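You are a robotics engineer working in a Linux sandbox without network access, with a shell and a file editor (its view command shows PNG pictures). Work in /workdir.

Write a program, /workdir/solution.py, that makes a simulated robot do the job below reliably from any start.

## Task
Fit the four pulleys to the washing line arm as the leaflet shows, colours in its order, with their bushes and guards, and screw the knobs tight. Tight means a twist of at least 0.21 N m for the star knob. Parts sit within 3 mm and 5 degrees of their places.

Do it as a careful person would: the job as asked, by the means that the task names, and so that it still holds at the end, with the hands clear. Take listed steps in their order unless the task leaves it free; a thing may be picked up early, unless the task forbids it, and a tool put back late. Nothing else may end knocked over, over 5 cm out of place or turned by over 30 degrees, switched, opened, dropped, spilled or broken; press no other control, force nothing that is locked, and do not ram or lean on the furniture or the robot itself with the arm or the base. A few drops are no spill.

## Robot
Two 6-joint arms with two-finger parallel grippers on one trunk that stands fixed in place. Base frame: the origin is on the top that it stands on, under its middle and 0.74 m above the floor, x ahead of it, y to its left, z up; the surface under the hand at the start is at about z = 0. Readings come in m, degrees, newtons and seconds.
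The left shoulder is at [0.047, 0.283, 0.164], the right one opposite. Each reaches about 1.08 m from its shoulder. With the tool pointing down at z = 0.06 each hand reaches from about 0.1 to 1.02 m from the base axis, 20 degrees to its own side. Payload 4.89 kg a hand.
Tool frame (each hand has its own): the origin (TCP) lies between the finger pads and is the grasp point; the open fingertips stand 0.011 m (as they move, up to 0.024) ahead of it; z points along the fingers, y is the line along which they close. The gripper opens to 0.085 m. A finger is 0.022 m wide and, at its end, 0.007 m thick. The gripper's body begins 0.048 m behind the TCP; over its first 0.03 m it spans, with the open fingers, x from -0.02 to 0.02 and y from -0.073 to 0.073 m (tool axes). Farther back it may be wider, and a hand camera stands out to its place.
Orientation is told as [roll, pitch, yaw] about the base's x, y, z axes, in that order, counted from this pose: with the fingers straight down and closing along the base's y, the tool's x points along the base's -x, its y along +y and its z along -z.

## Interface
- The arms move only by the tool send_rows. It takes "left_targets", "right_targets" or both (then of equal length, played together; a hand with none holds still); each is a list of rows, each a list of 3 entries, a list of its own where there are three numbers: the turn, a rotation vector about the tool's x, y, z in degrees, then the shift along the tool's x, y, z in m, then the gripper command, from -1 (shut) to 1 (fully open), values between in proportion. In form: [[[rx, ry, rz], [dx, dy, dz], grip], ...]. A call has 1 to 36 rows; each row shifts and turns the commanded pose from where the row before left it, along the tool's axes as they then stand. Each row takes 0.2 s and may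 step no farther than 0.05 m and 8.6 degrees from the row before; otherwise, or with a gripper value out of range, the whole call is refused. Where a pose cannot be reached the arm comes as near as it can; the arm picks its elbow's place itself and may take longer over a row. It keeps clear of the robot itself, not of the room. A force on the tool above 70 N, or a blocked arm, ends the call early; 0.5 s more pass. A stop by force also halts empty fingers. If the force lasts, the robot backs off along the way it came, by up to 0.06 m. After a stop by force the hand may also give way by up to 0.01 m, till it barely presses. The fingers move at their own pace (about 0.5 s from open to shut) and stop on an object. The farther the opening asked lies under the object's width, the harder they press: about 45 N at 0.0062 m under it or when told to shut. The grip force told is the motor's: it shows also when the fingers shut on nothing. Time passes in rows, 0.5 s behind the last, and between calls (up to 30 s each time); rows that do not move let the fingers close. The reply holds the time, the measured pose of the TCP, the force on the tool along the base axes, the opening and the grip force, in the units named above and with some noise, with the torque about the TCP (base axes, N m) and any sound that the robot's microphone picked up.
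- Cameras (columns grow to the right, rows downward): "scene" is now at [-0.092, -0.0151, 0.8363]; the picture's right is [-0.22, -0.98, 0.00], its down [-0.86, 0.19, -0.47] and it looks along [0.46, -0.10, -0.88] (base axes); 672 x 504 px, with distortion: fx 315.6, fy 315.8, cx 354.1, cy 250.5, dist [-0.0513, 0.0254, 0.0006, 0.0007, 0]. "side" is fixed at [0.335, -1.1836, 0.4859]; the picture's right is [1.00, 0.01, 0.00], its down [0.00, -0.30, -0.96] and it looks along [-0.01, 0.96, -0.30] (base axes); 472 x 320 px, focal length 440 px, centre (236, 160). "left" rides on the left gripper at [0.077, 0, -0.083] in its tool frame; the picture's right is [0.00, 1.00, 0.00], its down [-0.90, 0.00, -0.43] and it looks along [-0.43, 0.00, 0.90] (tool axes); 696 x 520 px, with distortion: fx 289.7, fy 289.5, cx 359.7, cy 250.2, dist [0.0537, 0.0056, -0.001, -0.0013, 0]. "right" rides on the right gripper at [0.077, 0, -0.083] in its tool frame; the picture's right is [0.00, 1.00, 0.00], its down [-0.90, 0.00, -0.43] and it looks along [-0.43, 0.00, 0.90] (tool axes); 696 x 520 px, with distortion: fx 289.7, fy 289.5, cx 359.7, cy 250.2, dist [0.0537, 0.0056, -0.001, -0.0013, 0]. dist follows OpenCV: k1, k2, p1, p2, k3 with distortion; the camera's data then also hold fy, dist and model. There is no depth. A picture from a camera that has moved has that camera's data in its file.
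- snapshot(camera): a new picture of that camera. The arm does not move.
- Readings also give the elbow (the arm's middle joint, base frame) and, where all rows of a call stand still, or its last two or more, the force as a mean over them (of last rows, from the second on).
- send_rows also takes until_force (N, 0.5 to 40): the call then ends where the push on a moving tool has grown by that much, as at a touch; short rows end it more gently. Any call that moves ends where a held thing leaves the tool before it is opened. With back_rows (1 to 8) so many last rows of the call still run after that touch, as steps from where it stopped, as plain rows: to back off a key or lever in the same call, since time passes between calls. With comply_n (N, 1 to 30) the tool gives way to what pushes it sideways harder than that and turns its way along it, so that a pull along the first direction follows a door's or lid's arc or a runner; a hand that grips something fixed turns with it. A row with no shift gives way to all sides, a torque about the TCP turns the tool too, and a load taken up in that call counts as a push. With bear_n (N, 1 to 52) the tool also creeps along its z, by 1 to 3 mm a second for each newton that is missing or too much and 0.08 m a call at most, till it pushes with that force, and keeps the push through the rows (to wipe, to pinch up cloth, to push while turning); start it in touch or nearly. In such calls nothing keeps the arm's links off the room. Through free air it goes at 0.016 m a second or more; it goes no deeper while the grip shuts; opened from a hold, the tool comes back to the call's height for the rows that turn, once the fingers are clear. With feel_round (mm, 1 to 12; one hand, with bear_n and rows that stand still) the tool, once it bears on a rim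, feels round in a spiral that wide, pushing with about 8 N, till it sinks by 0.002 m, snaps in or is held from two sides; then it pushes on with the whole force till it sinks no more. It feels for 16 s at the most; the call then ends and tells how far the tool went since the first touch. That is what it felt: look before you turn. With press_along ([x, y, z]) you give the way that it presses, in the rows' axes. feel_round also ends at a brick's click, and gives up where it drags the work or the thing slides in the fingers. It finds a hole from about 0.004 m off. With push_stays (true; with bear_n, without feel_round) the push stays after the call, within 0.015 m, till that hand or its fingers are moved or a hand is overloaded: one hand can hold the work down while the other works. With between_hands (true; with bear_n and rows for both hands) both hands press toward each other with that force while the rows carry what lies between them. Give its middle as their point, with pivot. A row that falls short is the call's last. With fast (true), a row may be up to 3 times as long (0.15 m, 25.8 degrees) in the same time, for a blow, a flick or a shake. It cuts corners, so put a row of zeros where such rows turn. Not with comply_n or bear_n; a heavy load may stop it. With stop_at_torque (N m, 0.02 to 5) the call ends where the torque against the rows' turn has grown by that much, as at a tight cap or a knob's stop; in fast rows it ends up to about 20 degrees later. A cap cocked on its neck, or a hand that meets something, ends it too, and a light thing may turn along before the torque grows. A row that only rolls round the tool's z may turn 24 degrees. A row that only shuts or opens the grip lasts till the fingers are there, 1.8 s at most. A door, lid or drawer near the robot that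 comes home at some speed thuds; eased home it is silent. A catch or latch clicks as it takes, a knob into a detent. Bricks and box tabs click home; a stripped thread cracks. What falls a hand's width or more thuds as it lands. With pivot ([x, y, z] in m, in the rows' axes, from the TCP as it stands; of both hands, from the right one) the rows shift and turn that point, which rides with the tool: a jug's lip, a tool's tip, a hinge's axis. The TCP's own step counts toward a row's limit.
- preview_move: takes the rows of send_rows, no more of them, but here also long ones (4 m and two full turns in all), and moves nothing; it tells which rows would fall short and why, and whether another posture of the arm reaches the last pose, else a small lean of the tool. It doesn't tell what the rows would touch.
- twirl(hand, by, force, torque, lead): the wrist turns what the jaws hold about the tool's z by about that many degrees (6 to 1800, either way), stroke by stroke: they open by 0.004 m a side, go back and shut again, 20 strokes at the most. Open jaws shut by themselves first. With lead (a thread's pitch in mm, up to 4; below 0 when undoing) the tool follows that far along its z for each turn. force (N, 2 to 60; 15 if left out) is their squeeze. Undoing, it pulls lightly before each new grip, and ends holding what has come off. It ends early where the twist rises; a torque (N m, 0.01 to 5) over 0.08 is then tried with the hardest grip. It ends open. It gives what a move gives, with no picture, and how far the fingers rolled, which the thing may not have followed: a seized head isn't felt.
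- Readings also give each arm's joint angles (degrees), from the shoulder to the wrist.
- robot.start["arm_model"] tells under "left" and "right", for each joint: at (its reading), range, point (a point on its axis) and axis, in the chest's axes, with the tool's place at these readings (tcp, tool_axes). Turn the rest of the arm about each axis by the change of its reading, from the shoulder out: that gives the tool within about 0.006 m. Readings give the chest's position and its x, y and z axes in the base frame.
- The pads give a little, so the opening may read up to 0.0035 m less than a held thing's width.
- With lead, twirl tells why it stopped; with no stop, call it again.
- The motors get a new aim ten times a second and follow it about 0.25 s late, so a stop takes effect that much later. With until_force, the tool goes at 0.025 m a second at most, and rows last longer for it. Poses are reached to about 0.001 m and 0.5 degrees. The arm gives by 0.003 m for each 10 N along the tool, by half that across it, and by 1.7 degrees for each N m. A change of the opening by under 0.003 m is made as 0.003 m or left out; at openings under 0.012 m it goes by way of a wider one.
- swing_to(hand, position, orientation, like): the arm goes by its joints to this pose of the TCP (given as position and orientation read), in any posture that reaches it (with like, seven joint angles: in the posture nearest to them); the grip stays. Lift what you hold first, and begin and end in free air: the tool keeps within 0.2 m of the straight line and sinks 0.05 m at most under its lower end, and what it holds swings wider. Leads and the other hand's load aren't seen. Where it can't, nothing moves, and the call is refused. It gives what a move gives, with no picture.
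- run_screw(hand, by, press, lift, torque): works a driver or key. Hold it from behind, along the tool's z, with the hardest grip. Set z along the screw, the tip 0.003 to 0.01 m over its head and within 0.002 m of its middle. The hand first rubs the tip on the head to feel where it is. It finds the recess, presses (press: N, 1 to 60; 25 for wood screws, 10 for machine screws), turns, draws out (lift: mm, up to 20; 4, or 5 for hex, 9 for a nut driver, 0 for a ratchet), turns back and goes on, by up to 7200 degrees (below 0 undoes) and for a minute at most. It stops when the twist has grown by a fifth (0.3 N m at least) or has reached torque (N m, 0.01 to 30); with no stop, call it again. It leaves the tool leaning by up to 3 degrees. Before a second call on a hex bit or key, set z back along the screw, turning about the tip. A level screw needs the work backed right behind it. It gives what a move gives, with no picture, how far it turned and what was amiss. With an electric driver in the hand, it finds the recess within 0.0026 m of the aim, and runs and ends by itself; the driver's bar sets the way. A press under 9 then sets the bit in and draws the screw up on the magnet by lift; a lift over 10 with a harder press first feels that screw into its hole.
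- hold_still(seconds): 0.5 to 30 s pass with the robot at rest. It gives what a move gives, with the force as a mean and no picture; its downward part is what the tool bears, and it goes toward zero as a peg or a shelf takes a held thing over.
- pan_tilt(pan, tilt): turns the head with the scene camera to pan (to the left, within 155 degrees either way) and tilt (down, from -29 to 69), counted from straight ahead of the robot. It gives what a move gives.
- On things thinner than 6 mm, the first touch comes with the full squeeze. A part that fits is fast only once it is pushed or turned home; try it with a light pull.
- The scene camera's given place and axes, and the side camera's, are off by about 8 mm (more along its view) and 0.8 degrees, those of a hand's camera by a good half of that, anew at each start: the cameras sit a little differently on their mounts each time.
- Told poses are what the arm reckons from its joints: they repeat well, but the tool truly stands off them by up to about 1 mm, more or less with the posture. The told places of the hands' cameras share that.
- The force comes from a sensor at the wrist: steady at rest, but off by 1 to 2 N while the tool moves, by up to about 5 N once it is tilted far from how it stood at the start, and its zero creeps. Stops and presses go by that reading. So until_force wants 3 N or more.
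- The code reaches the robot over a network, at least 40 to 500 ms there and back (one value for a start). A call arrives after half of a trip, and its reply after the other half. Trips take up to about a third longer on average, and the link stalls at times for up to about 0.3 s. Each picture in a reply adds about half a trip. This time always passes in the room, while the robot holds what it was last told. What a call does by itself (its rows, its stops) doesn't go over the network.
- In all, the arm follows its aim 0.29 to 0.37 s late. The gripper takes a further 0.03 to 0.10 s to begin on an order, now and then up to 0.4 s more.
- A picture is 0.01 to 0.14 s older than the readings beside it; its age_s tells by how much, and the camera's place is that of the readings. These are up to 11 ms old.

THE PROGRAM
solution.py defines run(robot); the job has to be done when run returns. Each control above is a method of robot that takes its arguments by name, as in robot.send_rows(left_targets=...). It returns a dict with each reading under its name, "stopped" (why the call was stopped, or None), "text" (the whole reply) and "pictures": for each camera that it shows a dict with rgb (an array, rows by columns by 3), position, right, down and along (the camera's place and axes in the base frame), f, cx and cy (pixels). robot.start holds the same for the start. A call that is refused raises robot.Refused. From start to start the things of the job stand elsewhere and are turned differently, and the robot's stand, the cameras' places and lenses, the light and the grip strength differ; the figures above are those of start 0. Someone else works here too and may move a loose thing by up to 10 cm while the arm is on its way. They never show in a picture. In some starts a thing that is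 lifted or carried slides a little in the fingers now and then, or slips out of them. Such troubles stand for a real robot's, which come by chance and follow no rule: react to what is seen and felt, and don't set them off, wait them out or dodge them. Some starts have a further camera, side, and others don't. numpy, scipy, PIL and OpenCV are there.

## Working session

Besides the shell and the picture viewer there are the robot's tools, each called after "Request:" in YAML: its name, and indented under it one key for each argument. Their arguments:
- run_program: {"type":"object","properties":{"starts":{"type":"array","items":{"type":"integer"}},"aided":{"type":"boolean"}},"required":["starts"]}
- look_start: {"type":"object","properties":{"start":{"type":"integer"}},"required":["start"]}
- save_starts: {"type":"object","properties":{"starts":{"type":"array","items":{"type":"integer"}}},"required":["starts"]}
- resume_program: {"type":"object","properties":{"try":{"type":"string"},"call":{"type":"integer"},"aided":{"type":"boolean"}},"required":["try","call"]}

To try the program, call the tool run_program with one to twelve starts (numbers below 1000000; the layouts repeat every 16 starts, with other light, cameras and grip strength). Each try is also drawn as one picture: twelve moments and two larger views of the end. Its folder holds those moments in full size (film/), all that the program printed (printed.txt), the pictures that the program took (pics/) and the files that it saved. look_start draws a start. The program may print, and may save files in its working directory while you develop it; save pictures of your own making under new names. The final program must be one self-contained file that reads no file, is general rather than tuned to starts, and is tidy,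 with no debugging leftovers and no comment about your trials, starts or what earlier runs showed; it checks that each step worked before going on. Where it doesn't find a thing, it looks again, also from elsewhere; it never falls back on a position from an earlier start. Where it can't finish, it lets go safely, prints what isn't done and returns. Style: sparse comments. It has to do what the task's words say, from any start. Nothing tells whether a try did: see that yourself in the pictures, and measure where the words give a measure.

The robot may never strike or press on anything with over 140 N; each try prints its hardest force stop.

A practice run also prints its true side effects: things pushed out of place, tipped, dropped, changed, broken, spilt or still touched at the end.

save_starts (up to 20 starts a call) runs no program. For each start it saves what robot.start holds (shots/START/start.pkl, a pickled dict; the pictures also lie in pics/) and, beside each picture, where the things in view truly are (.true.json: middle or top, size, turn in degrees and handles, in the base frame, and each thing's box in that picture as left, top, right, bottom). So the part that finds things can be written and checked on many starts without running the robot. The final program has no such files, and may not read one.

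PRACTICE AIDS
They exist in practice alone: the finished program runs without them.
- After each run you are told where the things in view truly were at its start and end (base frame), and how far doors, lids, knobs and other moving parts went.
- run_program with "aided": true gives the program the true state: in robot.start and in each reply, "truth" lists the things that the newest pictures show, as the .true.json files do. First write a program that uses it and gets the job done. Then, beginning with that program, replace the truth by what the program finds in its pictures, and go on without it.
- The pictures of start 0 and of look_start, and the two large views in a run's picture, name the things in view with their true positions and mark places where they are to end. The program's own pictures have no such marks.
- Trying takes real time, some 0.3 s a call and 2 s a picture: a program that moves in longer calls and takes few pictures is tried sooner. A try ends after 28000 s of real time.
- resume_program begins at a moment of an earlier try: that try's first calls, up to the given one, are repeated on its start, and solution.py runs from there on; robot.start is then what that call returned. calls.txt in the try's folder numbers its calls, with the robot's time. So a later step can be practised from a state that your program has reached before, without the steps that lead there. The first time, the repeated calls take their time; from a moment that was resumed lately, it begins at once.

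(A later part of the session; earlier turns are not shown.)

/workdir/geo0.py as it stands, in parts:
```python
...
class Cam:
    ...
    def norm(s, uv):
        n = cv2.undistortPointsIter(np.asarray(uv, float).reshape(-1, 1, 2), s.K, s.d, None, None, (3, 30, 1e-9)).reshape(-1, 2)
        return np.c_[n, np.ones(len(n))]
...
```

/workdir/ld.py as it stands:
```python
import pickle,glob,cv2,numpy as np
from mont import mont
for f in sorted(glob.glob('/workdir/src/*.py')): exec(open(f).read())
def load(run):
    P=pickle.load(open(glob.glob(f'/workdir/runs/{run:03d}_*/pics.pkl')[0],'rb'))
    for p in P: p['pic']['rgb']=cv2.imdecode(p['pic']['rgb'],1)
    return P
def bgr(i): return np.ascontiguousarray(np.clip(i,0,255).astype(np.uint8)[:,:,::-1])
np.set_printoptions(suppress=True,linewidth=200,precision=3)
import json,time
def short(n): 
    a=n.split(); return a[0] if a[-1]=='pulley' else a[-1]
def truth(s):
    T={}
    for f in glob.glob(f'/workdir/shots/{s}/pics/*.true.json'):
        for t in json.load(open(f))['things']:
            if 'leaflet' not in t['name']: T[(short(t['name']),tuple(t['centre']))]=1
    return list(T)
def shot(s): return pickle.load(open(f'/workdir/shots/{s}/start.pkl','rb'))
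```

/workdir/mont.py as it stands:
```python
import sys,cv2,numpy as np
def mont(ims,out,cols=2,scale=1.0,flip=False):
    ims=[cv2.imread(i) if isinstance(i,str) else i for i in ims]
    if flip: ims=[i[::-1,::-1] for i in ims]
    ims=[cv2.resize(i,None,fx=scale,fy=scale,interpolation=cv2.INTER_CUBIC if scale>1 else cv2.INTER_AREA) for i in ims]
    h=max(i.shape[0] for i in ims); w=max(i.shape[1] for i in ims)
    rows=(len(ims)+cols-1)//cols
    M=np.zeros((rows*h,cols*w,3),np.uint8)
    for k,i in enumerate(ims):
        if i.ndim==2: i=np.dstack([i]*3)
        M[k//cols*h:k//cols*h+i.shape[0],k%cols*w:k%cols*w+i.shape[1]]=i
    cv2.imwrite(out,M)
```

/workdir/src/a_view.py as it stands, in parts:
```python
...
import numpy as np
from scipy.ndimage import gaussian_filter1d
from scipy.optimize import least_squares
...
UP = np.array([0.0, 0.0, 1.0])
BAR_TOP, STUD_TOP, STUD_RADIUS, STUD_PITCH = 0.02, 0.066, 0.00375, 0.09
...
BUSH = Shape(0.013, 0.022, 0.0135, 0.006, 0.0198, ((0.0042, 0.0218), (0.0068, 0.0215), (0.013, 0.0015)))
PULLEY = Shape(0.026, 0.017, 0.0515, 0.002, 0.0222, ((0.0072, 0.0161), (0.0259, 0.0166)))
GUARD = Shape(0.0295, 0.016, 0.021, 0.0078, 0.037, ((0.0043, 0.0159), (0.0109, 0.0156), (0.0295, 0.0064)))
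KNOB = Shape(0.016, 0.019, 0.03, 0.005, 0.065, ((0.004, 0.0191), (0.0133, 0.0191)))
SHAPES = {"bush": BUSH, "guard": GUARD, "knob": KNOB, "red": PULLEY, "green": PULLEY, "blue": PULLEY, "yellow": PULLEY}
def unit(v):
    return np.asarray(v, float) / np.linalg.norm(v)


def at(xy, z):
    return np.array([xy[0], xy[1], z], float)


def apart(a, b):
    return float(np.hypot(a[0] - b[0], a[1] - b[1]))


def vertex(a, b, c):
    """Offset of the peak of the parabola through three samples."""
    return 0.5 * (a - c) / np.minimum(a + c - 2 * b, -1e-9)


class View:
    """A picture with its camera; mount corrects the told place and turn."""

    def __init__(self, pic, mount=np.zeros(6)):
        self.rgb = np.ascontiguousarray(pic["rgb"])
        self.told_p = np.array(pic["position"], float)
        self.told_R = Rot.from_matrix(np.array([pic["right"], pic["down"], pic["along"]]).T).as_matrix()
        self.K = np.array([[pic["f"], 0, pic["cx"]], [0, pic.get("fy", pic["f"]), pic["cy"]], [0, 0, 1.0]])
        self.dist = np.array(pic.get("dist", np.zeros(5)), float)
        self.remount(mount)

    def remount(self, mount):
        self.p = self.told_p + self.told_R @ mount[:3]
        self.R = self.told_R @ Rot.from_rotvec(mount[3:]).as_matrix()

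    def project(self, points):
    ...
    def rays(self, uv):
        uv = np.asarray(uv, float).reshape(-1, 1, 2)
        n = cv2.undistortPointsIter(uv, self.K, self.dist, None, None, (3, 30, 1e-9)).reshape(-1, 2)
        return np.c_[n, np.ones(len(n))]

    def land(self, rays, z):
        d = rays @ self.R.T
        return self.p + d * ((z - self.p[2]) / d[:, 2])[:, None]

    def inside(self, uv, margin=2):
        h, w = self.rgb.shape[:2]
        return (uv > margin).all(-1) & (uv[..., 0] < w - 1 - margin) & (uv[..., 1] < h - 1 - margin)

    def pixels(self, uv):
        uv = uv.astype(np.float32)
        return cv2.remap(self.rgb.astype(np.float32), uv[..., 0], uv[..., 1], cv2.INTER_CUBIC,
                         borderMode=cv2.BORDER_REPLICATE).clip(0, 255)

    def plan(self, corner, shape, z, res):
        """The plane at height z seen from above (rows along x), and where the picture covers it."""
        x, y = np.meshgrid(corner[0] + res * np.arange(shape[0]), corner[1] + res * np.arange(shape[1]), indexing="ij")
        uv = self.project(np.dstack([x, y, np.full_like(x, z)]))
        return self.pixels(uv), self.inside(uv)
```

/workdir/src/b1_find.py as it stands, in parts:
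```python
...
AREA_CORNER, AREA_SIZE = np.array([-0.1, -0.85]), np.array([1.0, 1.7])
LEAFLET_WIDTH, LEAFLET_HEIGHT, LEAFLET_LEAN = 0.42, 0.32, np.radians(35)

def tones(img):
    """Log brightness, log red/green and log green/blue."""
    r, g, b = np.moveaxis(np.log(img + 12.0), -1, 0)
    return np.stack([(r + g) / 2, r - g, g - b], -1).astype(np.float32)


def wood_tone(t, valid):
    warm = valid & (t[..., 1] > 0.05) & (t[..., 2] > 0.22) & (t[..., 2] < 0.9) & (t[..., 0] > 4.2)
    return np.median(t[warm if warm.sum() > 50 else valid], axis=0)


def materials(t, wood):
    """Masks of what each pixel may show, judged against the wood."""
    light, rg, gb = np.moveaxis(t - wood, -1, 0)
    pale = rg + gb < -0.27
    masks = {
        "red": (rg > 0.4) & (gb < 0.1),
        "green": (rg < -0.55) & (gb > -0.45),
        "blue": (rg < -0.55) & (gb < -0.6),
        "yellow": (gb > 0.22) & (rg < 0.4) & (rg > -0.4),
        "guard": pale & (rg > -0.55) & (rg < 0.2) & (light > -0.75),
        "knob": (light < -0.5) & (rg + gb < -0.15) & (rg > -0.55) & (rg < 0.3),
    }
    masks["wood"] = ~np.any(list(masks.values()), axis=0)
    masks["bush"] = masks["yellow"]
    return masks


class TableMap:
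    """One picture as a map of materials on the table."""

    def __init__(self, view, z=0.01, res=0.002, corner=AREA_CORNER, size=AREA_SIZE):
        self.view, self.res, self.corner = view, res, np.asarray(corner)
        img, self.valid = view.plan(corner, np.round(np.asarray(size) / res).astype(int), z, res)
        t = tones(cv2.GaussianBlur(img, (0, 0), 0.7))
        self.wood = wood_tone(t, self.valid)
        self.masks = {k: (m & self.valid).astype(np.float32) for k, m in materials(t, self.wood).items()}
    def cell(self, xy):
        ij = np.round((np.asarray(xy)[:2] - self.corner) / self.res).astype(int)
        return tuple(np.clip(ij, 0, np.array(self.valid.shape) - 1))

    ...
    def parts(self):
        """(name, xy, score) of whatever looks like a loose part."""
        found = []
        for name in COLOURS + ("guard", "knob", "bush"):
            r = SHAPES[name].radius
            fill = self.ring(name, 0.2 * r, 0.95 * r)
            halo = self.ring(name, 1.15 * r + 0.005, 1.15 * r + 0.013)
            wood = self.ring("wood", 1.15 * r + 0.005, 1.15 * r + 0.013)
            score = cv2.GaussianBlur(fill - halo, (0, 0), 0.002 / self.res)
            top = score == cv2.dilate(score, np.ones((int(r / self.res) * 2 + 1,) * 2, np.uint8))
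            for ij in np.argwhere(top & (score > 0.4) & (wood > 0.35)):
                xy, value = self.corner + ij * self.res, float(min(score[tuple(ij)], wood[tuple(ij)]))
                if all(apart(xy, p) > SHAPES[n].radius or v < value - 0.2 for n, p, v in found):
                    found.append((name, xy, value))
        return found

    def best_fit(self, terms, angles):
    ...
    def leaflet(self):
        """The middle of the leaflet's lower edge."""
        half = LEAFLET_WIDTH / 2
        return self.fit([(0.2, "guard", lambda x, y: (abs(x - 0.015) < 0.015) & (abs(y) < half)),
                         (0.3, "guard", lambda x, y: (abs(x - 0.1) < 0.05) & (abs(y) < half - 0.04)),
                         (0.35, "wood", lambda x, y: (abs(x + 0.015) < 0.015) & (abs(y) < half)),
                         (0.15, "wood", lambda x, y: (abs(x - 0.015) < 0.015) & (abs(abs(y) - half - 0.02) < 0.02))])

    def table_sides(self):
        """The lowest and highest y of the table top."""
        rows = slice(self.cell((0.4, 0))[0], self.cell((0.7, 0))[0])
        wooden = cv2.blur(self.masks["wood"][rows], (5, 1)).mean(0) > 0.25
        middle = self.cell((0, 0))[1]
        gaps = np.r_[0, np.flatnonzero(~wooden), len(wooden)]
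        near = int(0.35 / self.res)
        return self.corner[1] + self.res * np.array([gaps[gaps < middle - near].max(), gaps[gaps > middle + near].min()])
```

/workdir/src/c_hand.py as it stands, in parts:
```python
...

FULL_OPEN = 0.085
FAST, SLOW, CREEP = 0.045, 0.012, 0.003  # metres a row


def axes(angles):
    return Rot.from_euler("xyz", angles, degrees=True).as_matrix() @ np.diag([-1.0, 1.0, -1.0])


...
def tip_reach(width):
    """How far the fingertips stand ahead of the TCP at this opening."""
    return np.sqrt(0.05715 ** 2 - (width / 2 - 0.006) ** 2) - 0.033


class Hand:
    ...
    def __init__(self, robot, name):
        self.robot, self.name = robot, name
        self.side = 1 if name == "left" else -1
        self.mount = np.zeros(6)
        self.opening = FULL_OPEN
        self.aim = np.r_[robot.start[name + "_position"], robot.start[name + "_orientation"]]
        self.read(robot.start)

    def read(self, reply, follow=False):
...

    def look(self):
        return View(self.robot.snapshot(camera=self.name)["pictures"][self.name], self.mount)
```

```bash
cd /workdir; cat > t.py <<'EOF'
from ld import *
P=load(4)
for p in P:
    if p['n'] in (3,5,7,9,13,43,45,47,62,64,66,112,120,122):
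        l=p['last']; R=axes(l['right_orientation']); v=View(p['pic'])
        d=v.told_p-np.array(l['right_position'])
        print(p['n'],l['right_orientation'],(R.T@d*1000).round(1),((d-R@[0.077,0,-0.083])*1000).round(1), Rot.from_matrix(R.T@v.told_R).as_euler('xyz',degrees=True).round(1))
EOF
python3 t.py
```

```text
3 [0.0, 0.0, 0.1] [ 77.1   0.7 -83.5] [-0.1  0.7  0.5] [-25.5   0.1  90.1]
5 [-0.2, 0.1, -70.1] [ 77.8   0.3 -83.4] [-0.   0.8  0.4] [-25.5  -0.   90. ]
7 [-0.1, 0.0, 69.8] [ 76.4   0.3 -83.5] [-0.1  0.7  0.5] [-25.5   0.1  90. ]
9 [-0.2, 0.0, -0.1] [ 76.7   1.1 -83.4] [0.3 1.1 0.4] [-25.4   0.1  90.1]
13 [-0.2, 0.0, -0.1] [ 76.9   0.7 -83.7] [0.1 0.7 0.7] [-25.4   0.1  90.1]
43 [0.1, 0.0, -0.1] [ 76.6   1.  -83.5] [0.4 1.  0.5] [-25.4   0.1  90.1]
45 [0.1, 0.3, -69.9] [ 77.5   0.1 -83.4] [-0.1  0.5  0.4] [-25.4  -0.1  90.1]
47 [0.1, -0.1, 70.2] [ 76.1   0.6 -83.5] [-0.3  1.   0.5] [-25.5  -0.   90.1]
62 [0.1, 0.0, 0.1] [ 77.    0.8 -83.4] [-0.   0.8  0.4] [-25.5  -0.   90.1]
64 [-0.1, 0.2, -69.9] [ 78.    0.2 -83.6] [-0.2  1.   0.6] [-25.4  -0.1  90. ]
66 [0.1, -0.2, 70.1] [ 76.1   0.3 -83.4] [-0.   0.9  0.4] [-25.5   0.1  90.1]
112 [-0.1, 0.0, 0.1] [ 77.    0.6 -83.3] [0.  0.6 0.3] [-25.4   0.1  90. ]
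120 [-0.1, -0.7, -120.0] [ 77.4  -0.5 -83.4] [-0.2  0.6  0.3] [-25.4  -0.1  90. ]
122 [0.3, 1.6, 47.9] [ 76.1   0.6 -83.3] [0.2 1.1 0.3] [-25.5   0.1  90. ]
```

```bash
cd /workdir
python3 - <<'EOF'
import pickle,numpy as np
from scipy.spatial.transform import Rotation as Rot
A=[]
for s in range(36):
    d=pickle.load(open(f'/workdir/shots/{s}/start.pkl','rb'))
    for h in ('left','right'):
        R=Rot.from_euler('xyz',d[h+'_orientation'],degrees=True).as_matrix()@np.diag([-1,1,-1.])
        A.append(R.T@(d['pictures'][h]['position']-d[h+'_position'])*1000)
print(np.round(np.percentile(A,[0,50,100],axis=0),1))
s=open('/workdir/src/b1_find.py').read()
s=s.replace('''    pale = rg + gb < -0.27
''','''    blue = (rg < -0.36) & (gb < -0.5) & (rg + gb < -1.0)
    green = (rg < -0.45) & (gb > -0.35)
    grey = (rg < 0.2) & ~blue & ~green
''').replace('''        "green": (rg < -0.55) & (gb > -0.45),
        "blue": (rg < -0.55) & (gb < -0.6),
''','''        "green": green,
        "blue": blue,
''').replace('''pale & (rg > -0.55) & (rg < 0.2) & (light > -0.75),''','''grey & (rg + gb < -0.25) & (light > -0.7),''').replace('''(light < -0.5) & (rg + gb < -0.15) & (rg > -0.55) & (rg < 0.3),''','''grey & (rg + gb < -0.15) & (light < -0.5),''')
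s=s.replace("0.42, 0.32, np.radians(35)","0.42, 0.297, np.radians(35)")
a=s.index("    def table_sides")
s=s[:a]+'''    def left_edge(self):
        """The y at which the table top ends on the left."""
        rows = slice(self.cell((0.35, 0))[0], self.cell((0.65, 0))[0])
        first = self.cell((0, 0.47))[1]
        wooden = cv2.blur(self.masks["wood"][rows], (3, 1)).mean(0)[first:] > 0.4
        return 0.47 + self.res * np.argmin(np.r_[wooden, False])
'''
s=s.replace('''                xy, value = self.corner + ij * self.res, float(min(score[tuple(ij)], wood[tuple(ij)]))
                if all(apart(xy, p) > SHAPES[n].radius or v < value - 0.2 for n, p, v in found):
                    found.append((name, xy, value))
        return found
''','''                value = min(score[tuple(ij)], 0.25 + 0.75 * wood[tuple(ij)])
                found.append(Part(name, self.corner + ij * self.res, float(value)))
        kept = []
        for part in sorted(found, key=lambda p: -p.score):
            if all(apart(part.xy, other.xy) > max(part.shape.radius, other.shape.radius) for other in kept):
                kept.append(part)
        return kept
''').replace('"""(name, xy, score) of whatever looks like a loose part."""','"""Whatever looks like a loose part."""')
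s=s.replace('''class TableMap:''','''class Part:
    def __init__(self, name, xy, score):
        self.name, self.shape, self.xy, self.score = name, SHAPES[name], xy, score


class TableMap:''')
open('/workdir/src/b1_find.py','w').write(s)

s=open('/workdir/src/a_view.py').read()
s=s.replace('''    def __init__(self, pic, mount=np.zeros(6)):
''','''    def __init__(self, pic, mount=np.zeros(6), hidden=None):
        self.hidden = hidden
''')
s=s.replace('''    def inside(self, uv, margin=2):
        h, w = self.rgb.shape[:2]
        return (uv > margin).all(-1) & (uv[..., 0] < w - 1 - margin) & (uv[..., 1] < h - 1 - margin)

    def pixels(self, uv):
        uv = uv.astype(np.float32)
        return cv2.remap(self.rgb.astype(np.float32), uv[..., 0], uv[..., 1], cv2.INTER_CUBIC,
                         borderMode=cv2.BORDER_REPLICATE).clip(0, 255)
''','''    def sample(self, points):
        """The colours at a grid of points, and which of them the picture shows."""
        uv = self.project(points).astype(np.float32)
        img = cv2.remap(self.rgb, uv[..., 0], uv[..., 1], cv2.INTER_CUBIC, borderMode=cv2.BORDER_REPLICATE)
        shown = (uv > 2).all(-1) & (uv < np.array(self.rgb.shape[1::-1]) - 3).all(-1)
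        if self.hidden:
            shown &= ~self.hidden(self.p, points)
        return img.clip(0, 255), shown
''').replace('np.ascontiguousarray(pic["rgb"])','np.ascontiguousarray(pic["rgb"], np.float32)')
s=s.replace('''        uv = self.project(np.dstack([x, y, np.full_like(x, z)]))
        return self.pixels(uv), self.inside(uv)
''','''        return self.sample(np.dstack([x, y, np.full_like(x, z)]))
''').replace("(rows along x), and where the picture covers it.","(rows along x).")
s=s.replace('''def apart(''','''def heading(angle):
    return np.stack([np.cos(angle), np.sin(angle), np.zeros_like(angle)], -1)


def apart(''')
open('/workdir/src/a_view.py','w').write(s)

s=open('/workdir/src/c_hand.py').read()
s=s.replace('''        self.mount = np.zeros(6)
''','''        self.mount, self.offset = np.zeros(6), np.zeros(3)
        self.studs = None
''').replace("FULL_OPEN = 0.085\n","FULL_OPEN = 0.085\nCAMERA_AT = np.array([0.077, 0.0, -0.083])\n")
a=s.index("    def look(self)")
s=s[:a]+'''    def reaches(self, poses):
        rows, _ = self.rows([(q, 0.12) for q in poses], turn=45)
        try:
            reply = self.robot.preview_move(**{self.name + "_targets": rows})
        except self.robot.Refused:
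            return False
        return "fall short" not in reply["text"]

    def look(self):
        pic = dict(self.robot.snapshot(camera=self.name)["pictures"][self.name])
        pic["position"] = pic["position"] - self.offset
        tcp, R, width = self.now[:3], axes(self.now[3:]), self.width

        def behind_fingers(eye, points):
            start, ray = (eye - tcp) @ R, (points - eye) @ R
            share = (0.013 - start[0]) / np.minimum(ray[..., 0], -1e-6)
            y, z = abs(start[1] + share * ray[..., 1]), start[2] + share * ray[..., 2]
            depth = tip_reach(width) + 0.004 - z
            gap = (y < 0.33 * width - 0.004) & (z > -0.03)
            return (share < 1) & (depth > 0) & (y < width / 2 + 0.014 + 0.8 * depth) & ~gap

        return View(pic, self.mount, behind_fingers)
'''
open('/workdir/src/c_hand.py','w').write(s)
EOF
cat > src/b2_measure.py <<'EOF'


def leaflet_point(leaflet, right, up):
    """A point on the sheet, counted from the middle of its lower edge."""
    back = heading(leaflet[1])
    slope = back * np.sin(LEAFLET_LEAN) + UP * np.cos(LEAFLET_LEAN)
    return at(leaflet[0], 0.01) + np.multiply.outer(right, np.cross(back, UP)) + np.multiply.outer(up, slope)


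def read_colours(view, leaflet):
    """The colours of the row of pulleys drawn in step 3, from the wall plate on."""
    res = 0.0005
    img, shown = view.sample(leaflet_point(leaflet, *np.meshgrid(np.arange(-0.04, 0.14, res), np.arange(0.14, 0.235, res))))
    if shown.mean() < 0.3:
        return None
    t = tones(cv2.GaussianBlur(img, (0, 0), 1.5))
    _, rg, gb = np.moveaxis(t - np.median(t[shown], axis=0), -1, 0)
    inks = {"red": (rg > 0.3) & (gb < 0.25), "green": (rg < -0.2) & (gb > -0.1),
            "blue": (gb < -0.18) & (rg < -0.05), "yellow": (gb > 0.35) & (abs(rg - 0.15) < 0.25)}
    blobs = []
    for name, ink in inks.items():
        wide = cv2.morphologyEx((ink & shown).astype(np.uint8), cv2.MORPH_CLOSE, np.ones((5, 5), np.uint8))
        wide = cv2.morphologyEx(wide, cv2.MORPH_OPEN, np.ones((7, 13), np.uint8))  # drops the arrows
        blobs.append([(*(c * res), name) for c in cv2.connectedComponentsWithStats(wide)[3][1:]])
    best, order = 0.004, None
    for row in map(sorted, itertools.product(*blobs)):
        steps = np.diff([b[:2] for b in row], axis=0)
        uneven = abs(steps - steps.mean(0)).max()
        if 0.012 < steps[:, 0].mean() < 0.027 and abs(steps[:, 1].mean()) < 0.008 and uneven < best:
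            best, order = uneven, [b[2] for b in row]
    return order


# ---------------------------------------------------------------- measuring

def grain_matches(views, centre, res, search):
    """Rays to the same bits of wood grain in pairs of views."""
    half, shape = 15, (int(0.44 / res), int(0.6 / res))
    corner = centre - res * np.array(shape) / 2
    grain, usable = [], []
    for view in views:
        img, shown = view.plan(corner, shape, 0.0, res)
        t = tones(cv2.GaussianBlur(img, (0, 0), 0.8))
        wood = (materials(t, wood_tone(t, shown))["wood"] & shown).astype(np.float32)
        grain.append(t[..., 0] - cv2.GaussianBlur(t[..., 0], (0, 0), 3))
        usable.append(cv2.blur(wood, (2 * half + 11,) * 2) > 0.995)
    edge, matches = half + search, []
    for a, b in itertools.combinations(range(len(views)), 2):
        rows = []
        both = (usable[a] & usable[b])[edge:-edge:half + 5, edge:-edge:half + 5]
        for i, j in edge + (half + 5) * np.argwhere(both):
            m = cv2.matchTemplate(grain[b][i - edge:i + edge + 1, j - edge:j + edge + 1],
                                  grain[a][i - half:i + half + 1, j - half:j + half + 1], cv2.TM_CCOEFF_NORMED)
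            k, l = np.unravel_index(m.argmax(), m.shape)
            if m[k, l] > 0.5 and 0 < min(k, l) and max(k, l) < 2 * search:
                cuts = np.array([m[k - 1:k + 2, l], m[k, l - 1:l + 2]])
                moved = np.array([k, l]) - search + vertex(*cuts.T)
                sharp = np.maximum(cuts @ [-1, 2, -1], 1e-6)
                rows.append([i, j, i + moved[0], j + moved[1], *np.sqrt(sharp / sharp.max())])
        if rows:
            rows = np.array(rows)
            spots = [np.c_[corner + res * rows[:, c:c + 2], np.zeros(len(rows))] for c in (0, 2)]
            matches.append((views[a], views[a].rays(views[a].project(spots[0])),
                            views[b], views[b].rays(views[b].project(spots[1])), rows[:, 4:]))
    return matches


def calibrate(views, centre):
    """How a hand camera truly sits on its mount, or None."""
    def misfit(mount):
        for view in views:
            view.remount(mount)
        gaps = [((a.land(ra, 0) - b.land(rb, 0))[:, :2] * weight).ravel() for a, ra, b, rb, weight in matches]
        return np.concatenate(gaps + [0.03 * mount]) * 1000

    mount = np.zeros(6)
    for view in views:
        view.remount(mount)
    for res, search, scales in ((0.0012, 24, (5, 1)), (0.0008, 5, (0.5, 0.2))):
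        matches = grain_matches(views, centre, res, search)
        if len(matches) < len(views):
            return None
        for scale in scales:
            mount = least_squares(misfit, mount, loss="cauchy", f_scale=scale, x_scale=0.005).x
    left = abs(misfit(mount))
    return mount if len(left) > 200 and np.median(left) < 0.35 else None


def stud_map(view, corner, shape, res):
    """For each place, how much the picture looks as if a stud stood there."""
    i, j = np.indices(shape)
    across = np.dstack([view.p[1] - corner[1] - res * j, corner[0] + res * i - view.p[0]])
    far = np.linalg.norm(across, axis=2) + 1e-9
    across /= far[..., None]
    sides = np.zeros((2,) + shape)
    for band in np.linspace(BAR_TOP + 0.002, STUD_TOP - 0.004, 12).reshape(3, 4):
        plans = [view.plan(corner, shape, z, res) for z in band]
        mean = cv2.GaussianBlur(np.mean([np.log(img + 12) for img, _ in plans], axis=0), (0, 0), 0.8)
        gx, gy = np.gradient(mean, axis=(0, 1))
        edge = np.linalg.norm(gx * across[..., :1] + gy * across[..., 1:], axis=2)
        other = np.linalg.norm(gy * across[..., :1] - gx * across[..., 1:], axis=2)
        edge = (edge ** 2 / (edge ** 2 + 9 * other ** 2 + 0.03 ** 2) * np.all([s for _, s in plans], axis=0)).astype(np.float32)
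        for side, r in zip(sides, (-STUD_RADIUS / res, STUD_RADIUS / res)):
            side += cv2.remap(edge, (j + r * across[..., 1]).astype(np.float32),
                              (i + r * across[..., 0]).astype(np.float32), cv2.INTER_LINEAR) / 3
    return sides.min(0) * (far > 0.04)


def stud_bearing(view, xy):
    """The direction across the line of sight, and how far along it the stud lies from xy."""
    across = np.cross(UP, unit(at(xy, 0) - at(view.p, 0)))
    u, z = np.linspace(-0.007, 0.007, 71), np.linspace(BAR_TOP + 0.003, STUD_TOP - 0.005, 60)
    img, shown = view.sample(at(xy, 0) + u[None, :, None] * across + z[:, None, None] * UP)
    if not shown.all() or not 0.04 < apart(view.p, xy) < 0.2:
        return None
    smooth = cv2.GaussianBlur(np.log(img + 12), (0, 0), sigmaX=1, sigmaY=3)
    edge = np.sqrt(np.linalg.norm(np.gradient(smooth, axis=1), axis=2)).mean(0)
    peaks = [first + edge[first:first + 17].argmax() for first in (8, 46)]
    low, high = [u[k] + (u[1] - u[0]) * np.clip(vertex(*edge[k - 1:k + 2]), -1, 1) for k in peaks]
    return (across[:2], (low + high) / 2) if abs(high - low - 2 * STUD_RADIUS) < 0.0009 else None


def find_studs(views, centre, angle):
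    """The places of the four studs near a rough place and angle of the bar, or None."""
    res, steps = 0.0006, STUD_PITCH * np.array([1.5, 0.5, -0.5, -1.5])
    half = abs(heading(angle + np.pi / 2)[:2]) * (steps[0] + 0.012) + 0.045
    corner, shape = centre - half, tuple((2 * half / res).astype(int))
    votes = cv2.dilate(sum(stud_map(v, corner, shape, res) for v in views).astype(np.float32), np.ones((3, 3), np.uint8))
    best, studs = 0.0, None
    for turn in angle + np.radians(np.arange(-5, 5.1, 0.25)):
        row = np.outer(steps, heading(turn + np.pi / 2)[:2])
        total = sum(np.sqrt(cv2.warpAffine(votes, np.array([[1, 0, -d[1]], [0, 1, -d[0]]]), shape[::-1])) for d in row / res)
        if total.max() > best:
            best, studs = total.max(), corner + res * np.array(np.unravel_index(total.argmax(), shape)) + row
    if studs is None:
        return None
    for stud in list(studs) * 2:
        seen = [b for b in (stud_bearing(v, stud) for v in views) if b]
        if len(seen) < 2 or np.linalg.svd(np.array([b[0] for b in seen]))[1][1] < 0.35:
            return None
        across, off = map(np.array, zip(*seen))
        stud += least_squares(lambda d: across @ d - 1000 * off, [0, 0], loss="soft_l1", f_scale=0.1).x / 1000
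    spacing = np.linalg.norm(np.diff(studs, axis=0), axis=1)
    straight = abs(np.diff(studs, 2, axis=0)).max() < 0.002
    return studs if straight and abs(spacing - STUD_PITCH).max() < 0.0015 else None


def plate_first(views, studs):
    """The studs in order from the wall plate."""
    def plate_share(row):
        out = at(unit(row[0] - row[-1]), 0)
        side, z = np.meshgrid(np.r_[-0.038:-0.025:6j, 0.025:0.038:6j], np.linspace(0.03, 0.07, 12))
        points = at(row[0], 0) + 0.078 * out + side[..., None] * np.cross(UP, out) + z[..., None] * UP
        pale = []
        for view in views:
            img, shown = view.sample(points)
            whole = tones(view.rgb[::4, ::4])
            pale.extend(materials(tones(img), wood_tone(whole, np.ones(whole.shape[:2], bool)))["guard"][shown])
        return np.mean(pale) if pale else 0.5

    return max((studs, studs[::-1]), key=plate_share)


class RingFit:
    """Scores poses of a round part by the edges that a picture shows along its rings."""

    def __init__(self, view, shape):
        self.view, self.shape = view, shape
        gv, gu = np.gradient(cv2.GaussianBlur(np.sqrt(view.rgb), (0, 0), 0.9), axis=(0, 1))
        uu, vv, uv = (gu * gu).sum(2), (gv * gv).sum(2), (gu * gv).sum(2)
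        power = uu + vv + 1e-9
        self.field = np.dstack([uu - vv, 2 * uv]) / (power + 0.3 * np.sqrt(power))[..., None]

    def rings(self, feet, axis):
        """Scores by ring and by place of the part's foot."""
        feet = np.atleast_2d(feet)
        e1 = unit(np.cross(axis, [0.53, 0.85, 0.01]))
        turn = heading(np.linspace(0, 2 * np.pi, 48, endpoint=False))
        circle = turn[:, :1] * e1 + turn[:, 1:2] * np.cross(axis, e1)
        scores = []
        for radius, height in self.shape.rings:
            uv = self.view.project(feet[:, None] + height * axis + radius * circle)
            du, dv = np.moveaxis(np.roll(uv, 1, 1) - np.roll(uv, -1, 1), -1, 0)
            f = [map_coordinates(self.field[..., c], [uv[..., 1], uv[..., 0]], order=1) for c in (0, 1)]
            scores.append(((f[0] * (dv * dv - du * du) - 2 * f[1] * du * dv) / (du * du + dv * dv + 1e-12)).mean(1))
        return np.array(scores)

    def score(self, feet, axis=UP):
        return self.rings(feet, axis).mean(0)

    def slide(self, foot, reach, axis=UP):
        """The best place at the same height within reach, and its score."""
        for span, n in ((reach, int(reach / 0.0005)), (0.0005, 5)):
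            x, y = np.mgrid[-n:n + 1, -n:n + 1].reshape(2, -1) * span / n
            feet = foot + np.c_[x, y, 0 * x]
            scores = self.score(feet, axis)
            foot = feet[scores.argmax()]
        return foot, float(scores.max())


def lobe_angle(view, foot):
    """The direction of one of a knob's six lobes, in degrees."""
    away = np.arctan2(foot[1] - view.p[1], foot[0] - view.p[0])
    angles = away + np.radians(np.arange(-90, 90, 2.0))
    img, _ = view.sample(foot + 0.0175 * UP + np.linspace(0.0138, 0.016, 6)[:, None, None] * heading(angles))
    dark = -tones(img)[..., 0].mean(0)
    return np.degrees(np.angle(np.sum((dark - dark.mean()) * np.exp(6j * angles)))) / 6
EOF
sed -i 's/from scipy.ndimage import gaussian_filter1d/from scipy.ndimage import map_coordinates/' src/a_view.py
cat > t.py <<'EOF'
from ld import *
P = pickle.load(open('runs/003_start0/pics.pkl', 'rb'))
V=[View(P[i]['pictures']['right']) for i in (1,2,3,4,5,6,11)]
t=time.time(); m=calibrate(V,np.array([0.3,-0.09])); print(m[:3]*1000,np.degrees(m[3:]),time.time()-t)
P2 = pickle.load(open('runs/002_start0/pics.pkl', 'rb'))
W=V[2:]+[View(P2[i]['pictures']['right'],m) for i in (5,6)]
t=time.time(); s=find_studs(W,np.array([0.292,0.002]),-0.02); print(s*1000 if s is not None else s,time.time()-t); print(plate_first(W,s[::-1])[0])
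for i in range(3): print(read_colours(View(P2[i]['pictures']['right'],m),((0.54,-0.082),0.0)))
P=load(4); N={p['n']:p for p in P}
for sh,ns,c in [(BUSH,(3,5,7,9),(0.44,-0.004)),(PULLEY,(43,45,47,49),(0.16,0.033)),(GUARD,(62,64,66,68),(0.302,-0.312)),(KNOB,(102,104,106,108),(0.394,-0.207))]:
    for n in ns:
        v=View(N[n]['pic'],m); t=time.time(); f=RingFit(v,sh); p,sc=f.slide(at(c,0),0.008)
        print(n,p[:2]*1000,round(sc,2),f.rings(p,UP).ravel(),'others',[round(RingFit(v,o).slide(at(c,0),0.008)[1],2) for o in (BUSH,PULLEY,GUARD,KNOB) if o is not sh], round(lobe_angle(v,p)) if sh is KNOB else '')
EOF
python3 t.py
```

```text
[[ 75.8  -1.2 -84. ]
 [ 76.9   0.  -83.5]
 [ 77.8   1.2 -83. ]]
[ 1.314 -1.444 -1.85 ] [ 0.077 -0.69   0.405] 2.2434394359588623
[[ 306.329  101.507]
 [ 305.385   10.852]
 [ 304.44   -78.975]
 [ 304.    -168.873]] 1.2897403240203857
[0.306 0.102]
['green', 'red', 'blue', 'yellow']
['green', 'red', 'blue', 'yellow']
['green', 'red', 'blue', 'yellow']
3 [439.3  -3.4] 0.68 [0.883 0.634 0.53 ] others [0.32, 0.35, 0.52] 
5 [439.4  -2.9] 0.64 [0.861 0.626 0.428] others [0.37, 0.27, 0.38] 
7 [439.2  -3.5] 0.64 [0.875 0.638 0.406] others [0.41, 0.34, 0.46] 
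9 [439.8  -3. ] 0.66 [0.901 0.551 0.541] others [0.4, 0.3, 0.39] 
43 [159.8  34.2] 0.81 [0.874 0.745] others [0.35, 0.39, 0.27] 
45 [159.8  34.1] 0.8 [0.879 0.72 ] others [0.33, 0.33, 0.3] 
47 [159.6  34.1] 0.78 [0.864 0.704] others [0.36, 0.36, 0.25] 
49 [159.5  33.7] 0.76 [0.863 0.652] others [0.36, 0.26, 0.2] 
62 [ 302.1 -310.9] 0.8 [0.895 0.686 0.822] others [0.4, 0.4, 0.66] 
64 [ 302.1 -310.8] 0.8 [0.897 0.662 0.847] others [0.33, 0.43, 0.62] 
66 [ 301.8 -311. ] 0.69 [0.865 0.436 0.769] others [0.32, 0.35, 0.54] 
68 [ 302.1 -310.8] 0.62 [0.872 0.485 0.502] others [0.29, 0.29, 0.48] 
102 [ 394.  -206.3] 0.66 [0.766 0.562] others [0.34, 0.24, 0.29] -18
104 [ 393.8 -206.2] 0.76 [0.87  0.648] others [0.32, 0.26, 0.33] -17
106 [ 393.9 -206.4] 0.67 [0.802 0.54 ] others [0.33, 0.21, 0.29] -18
108 [ 393.7 -206.1] 0.72 [0.831 0.606] others [0.34, 0.18, 0.31] -19
```

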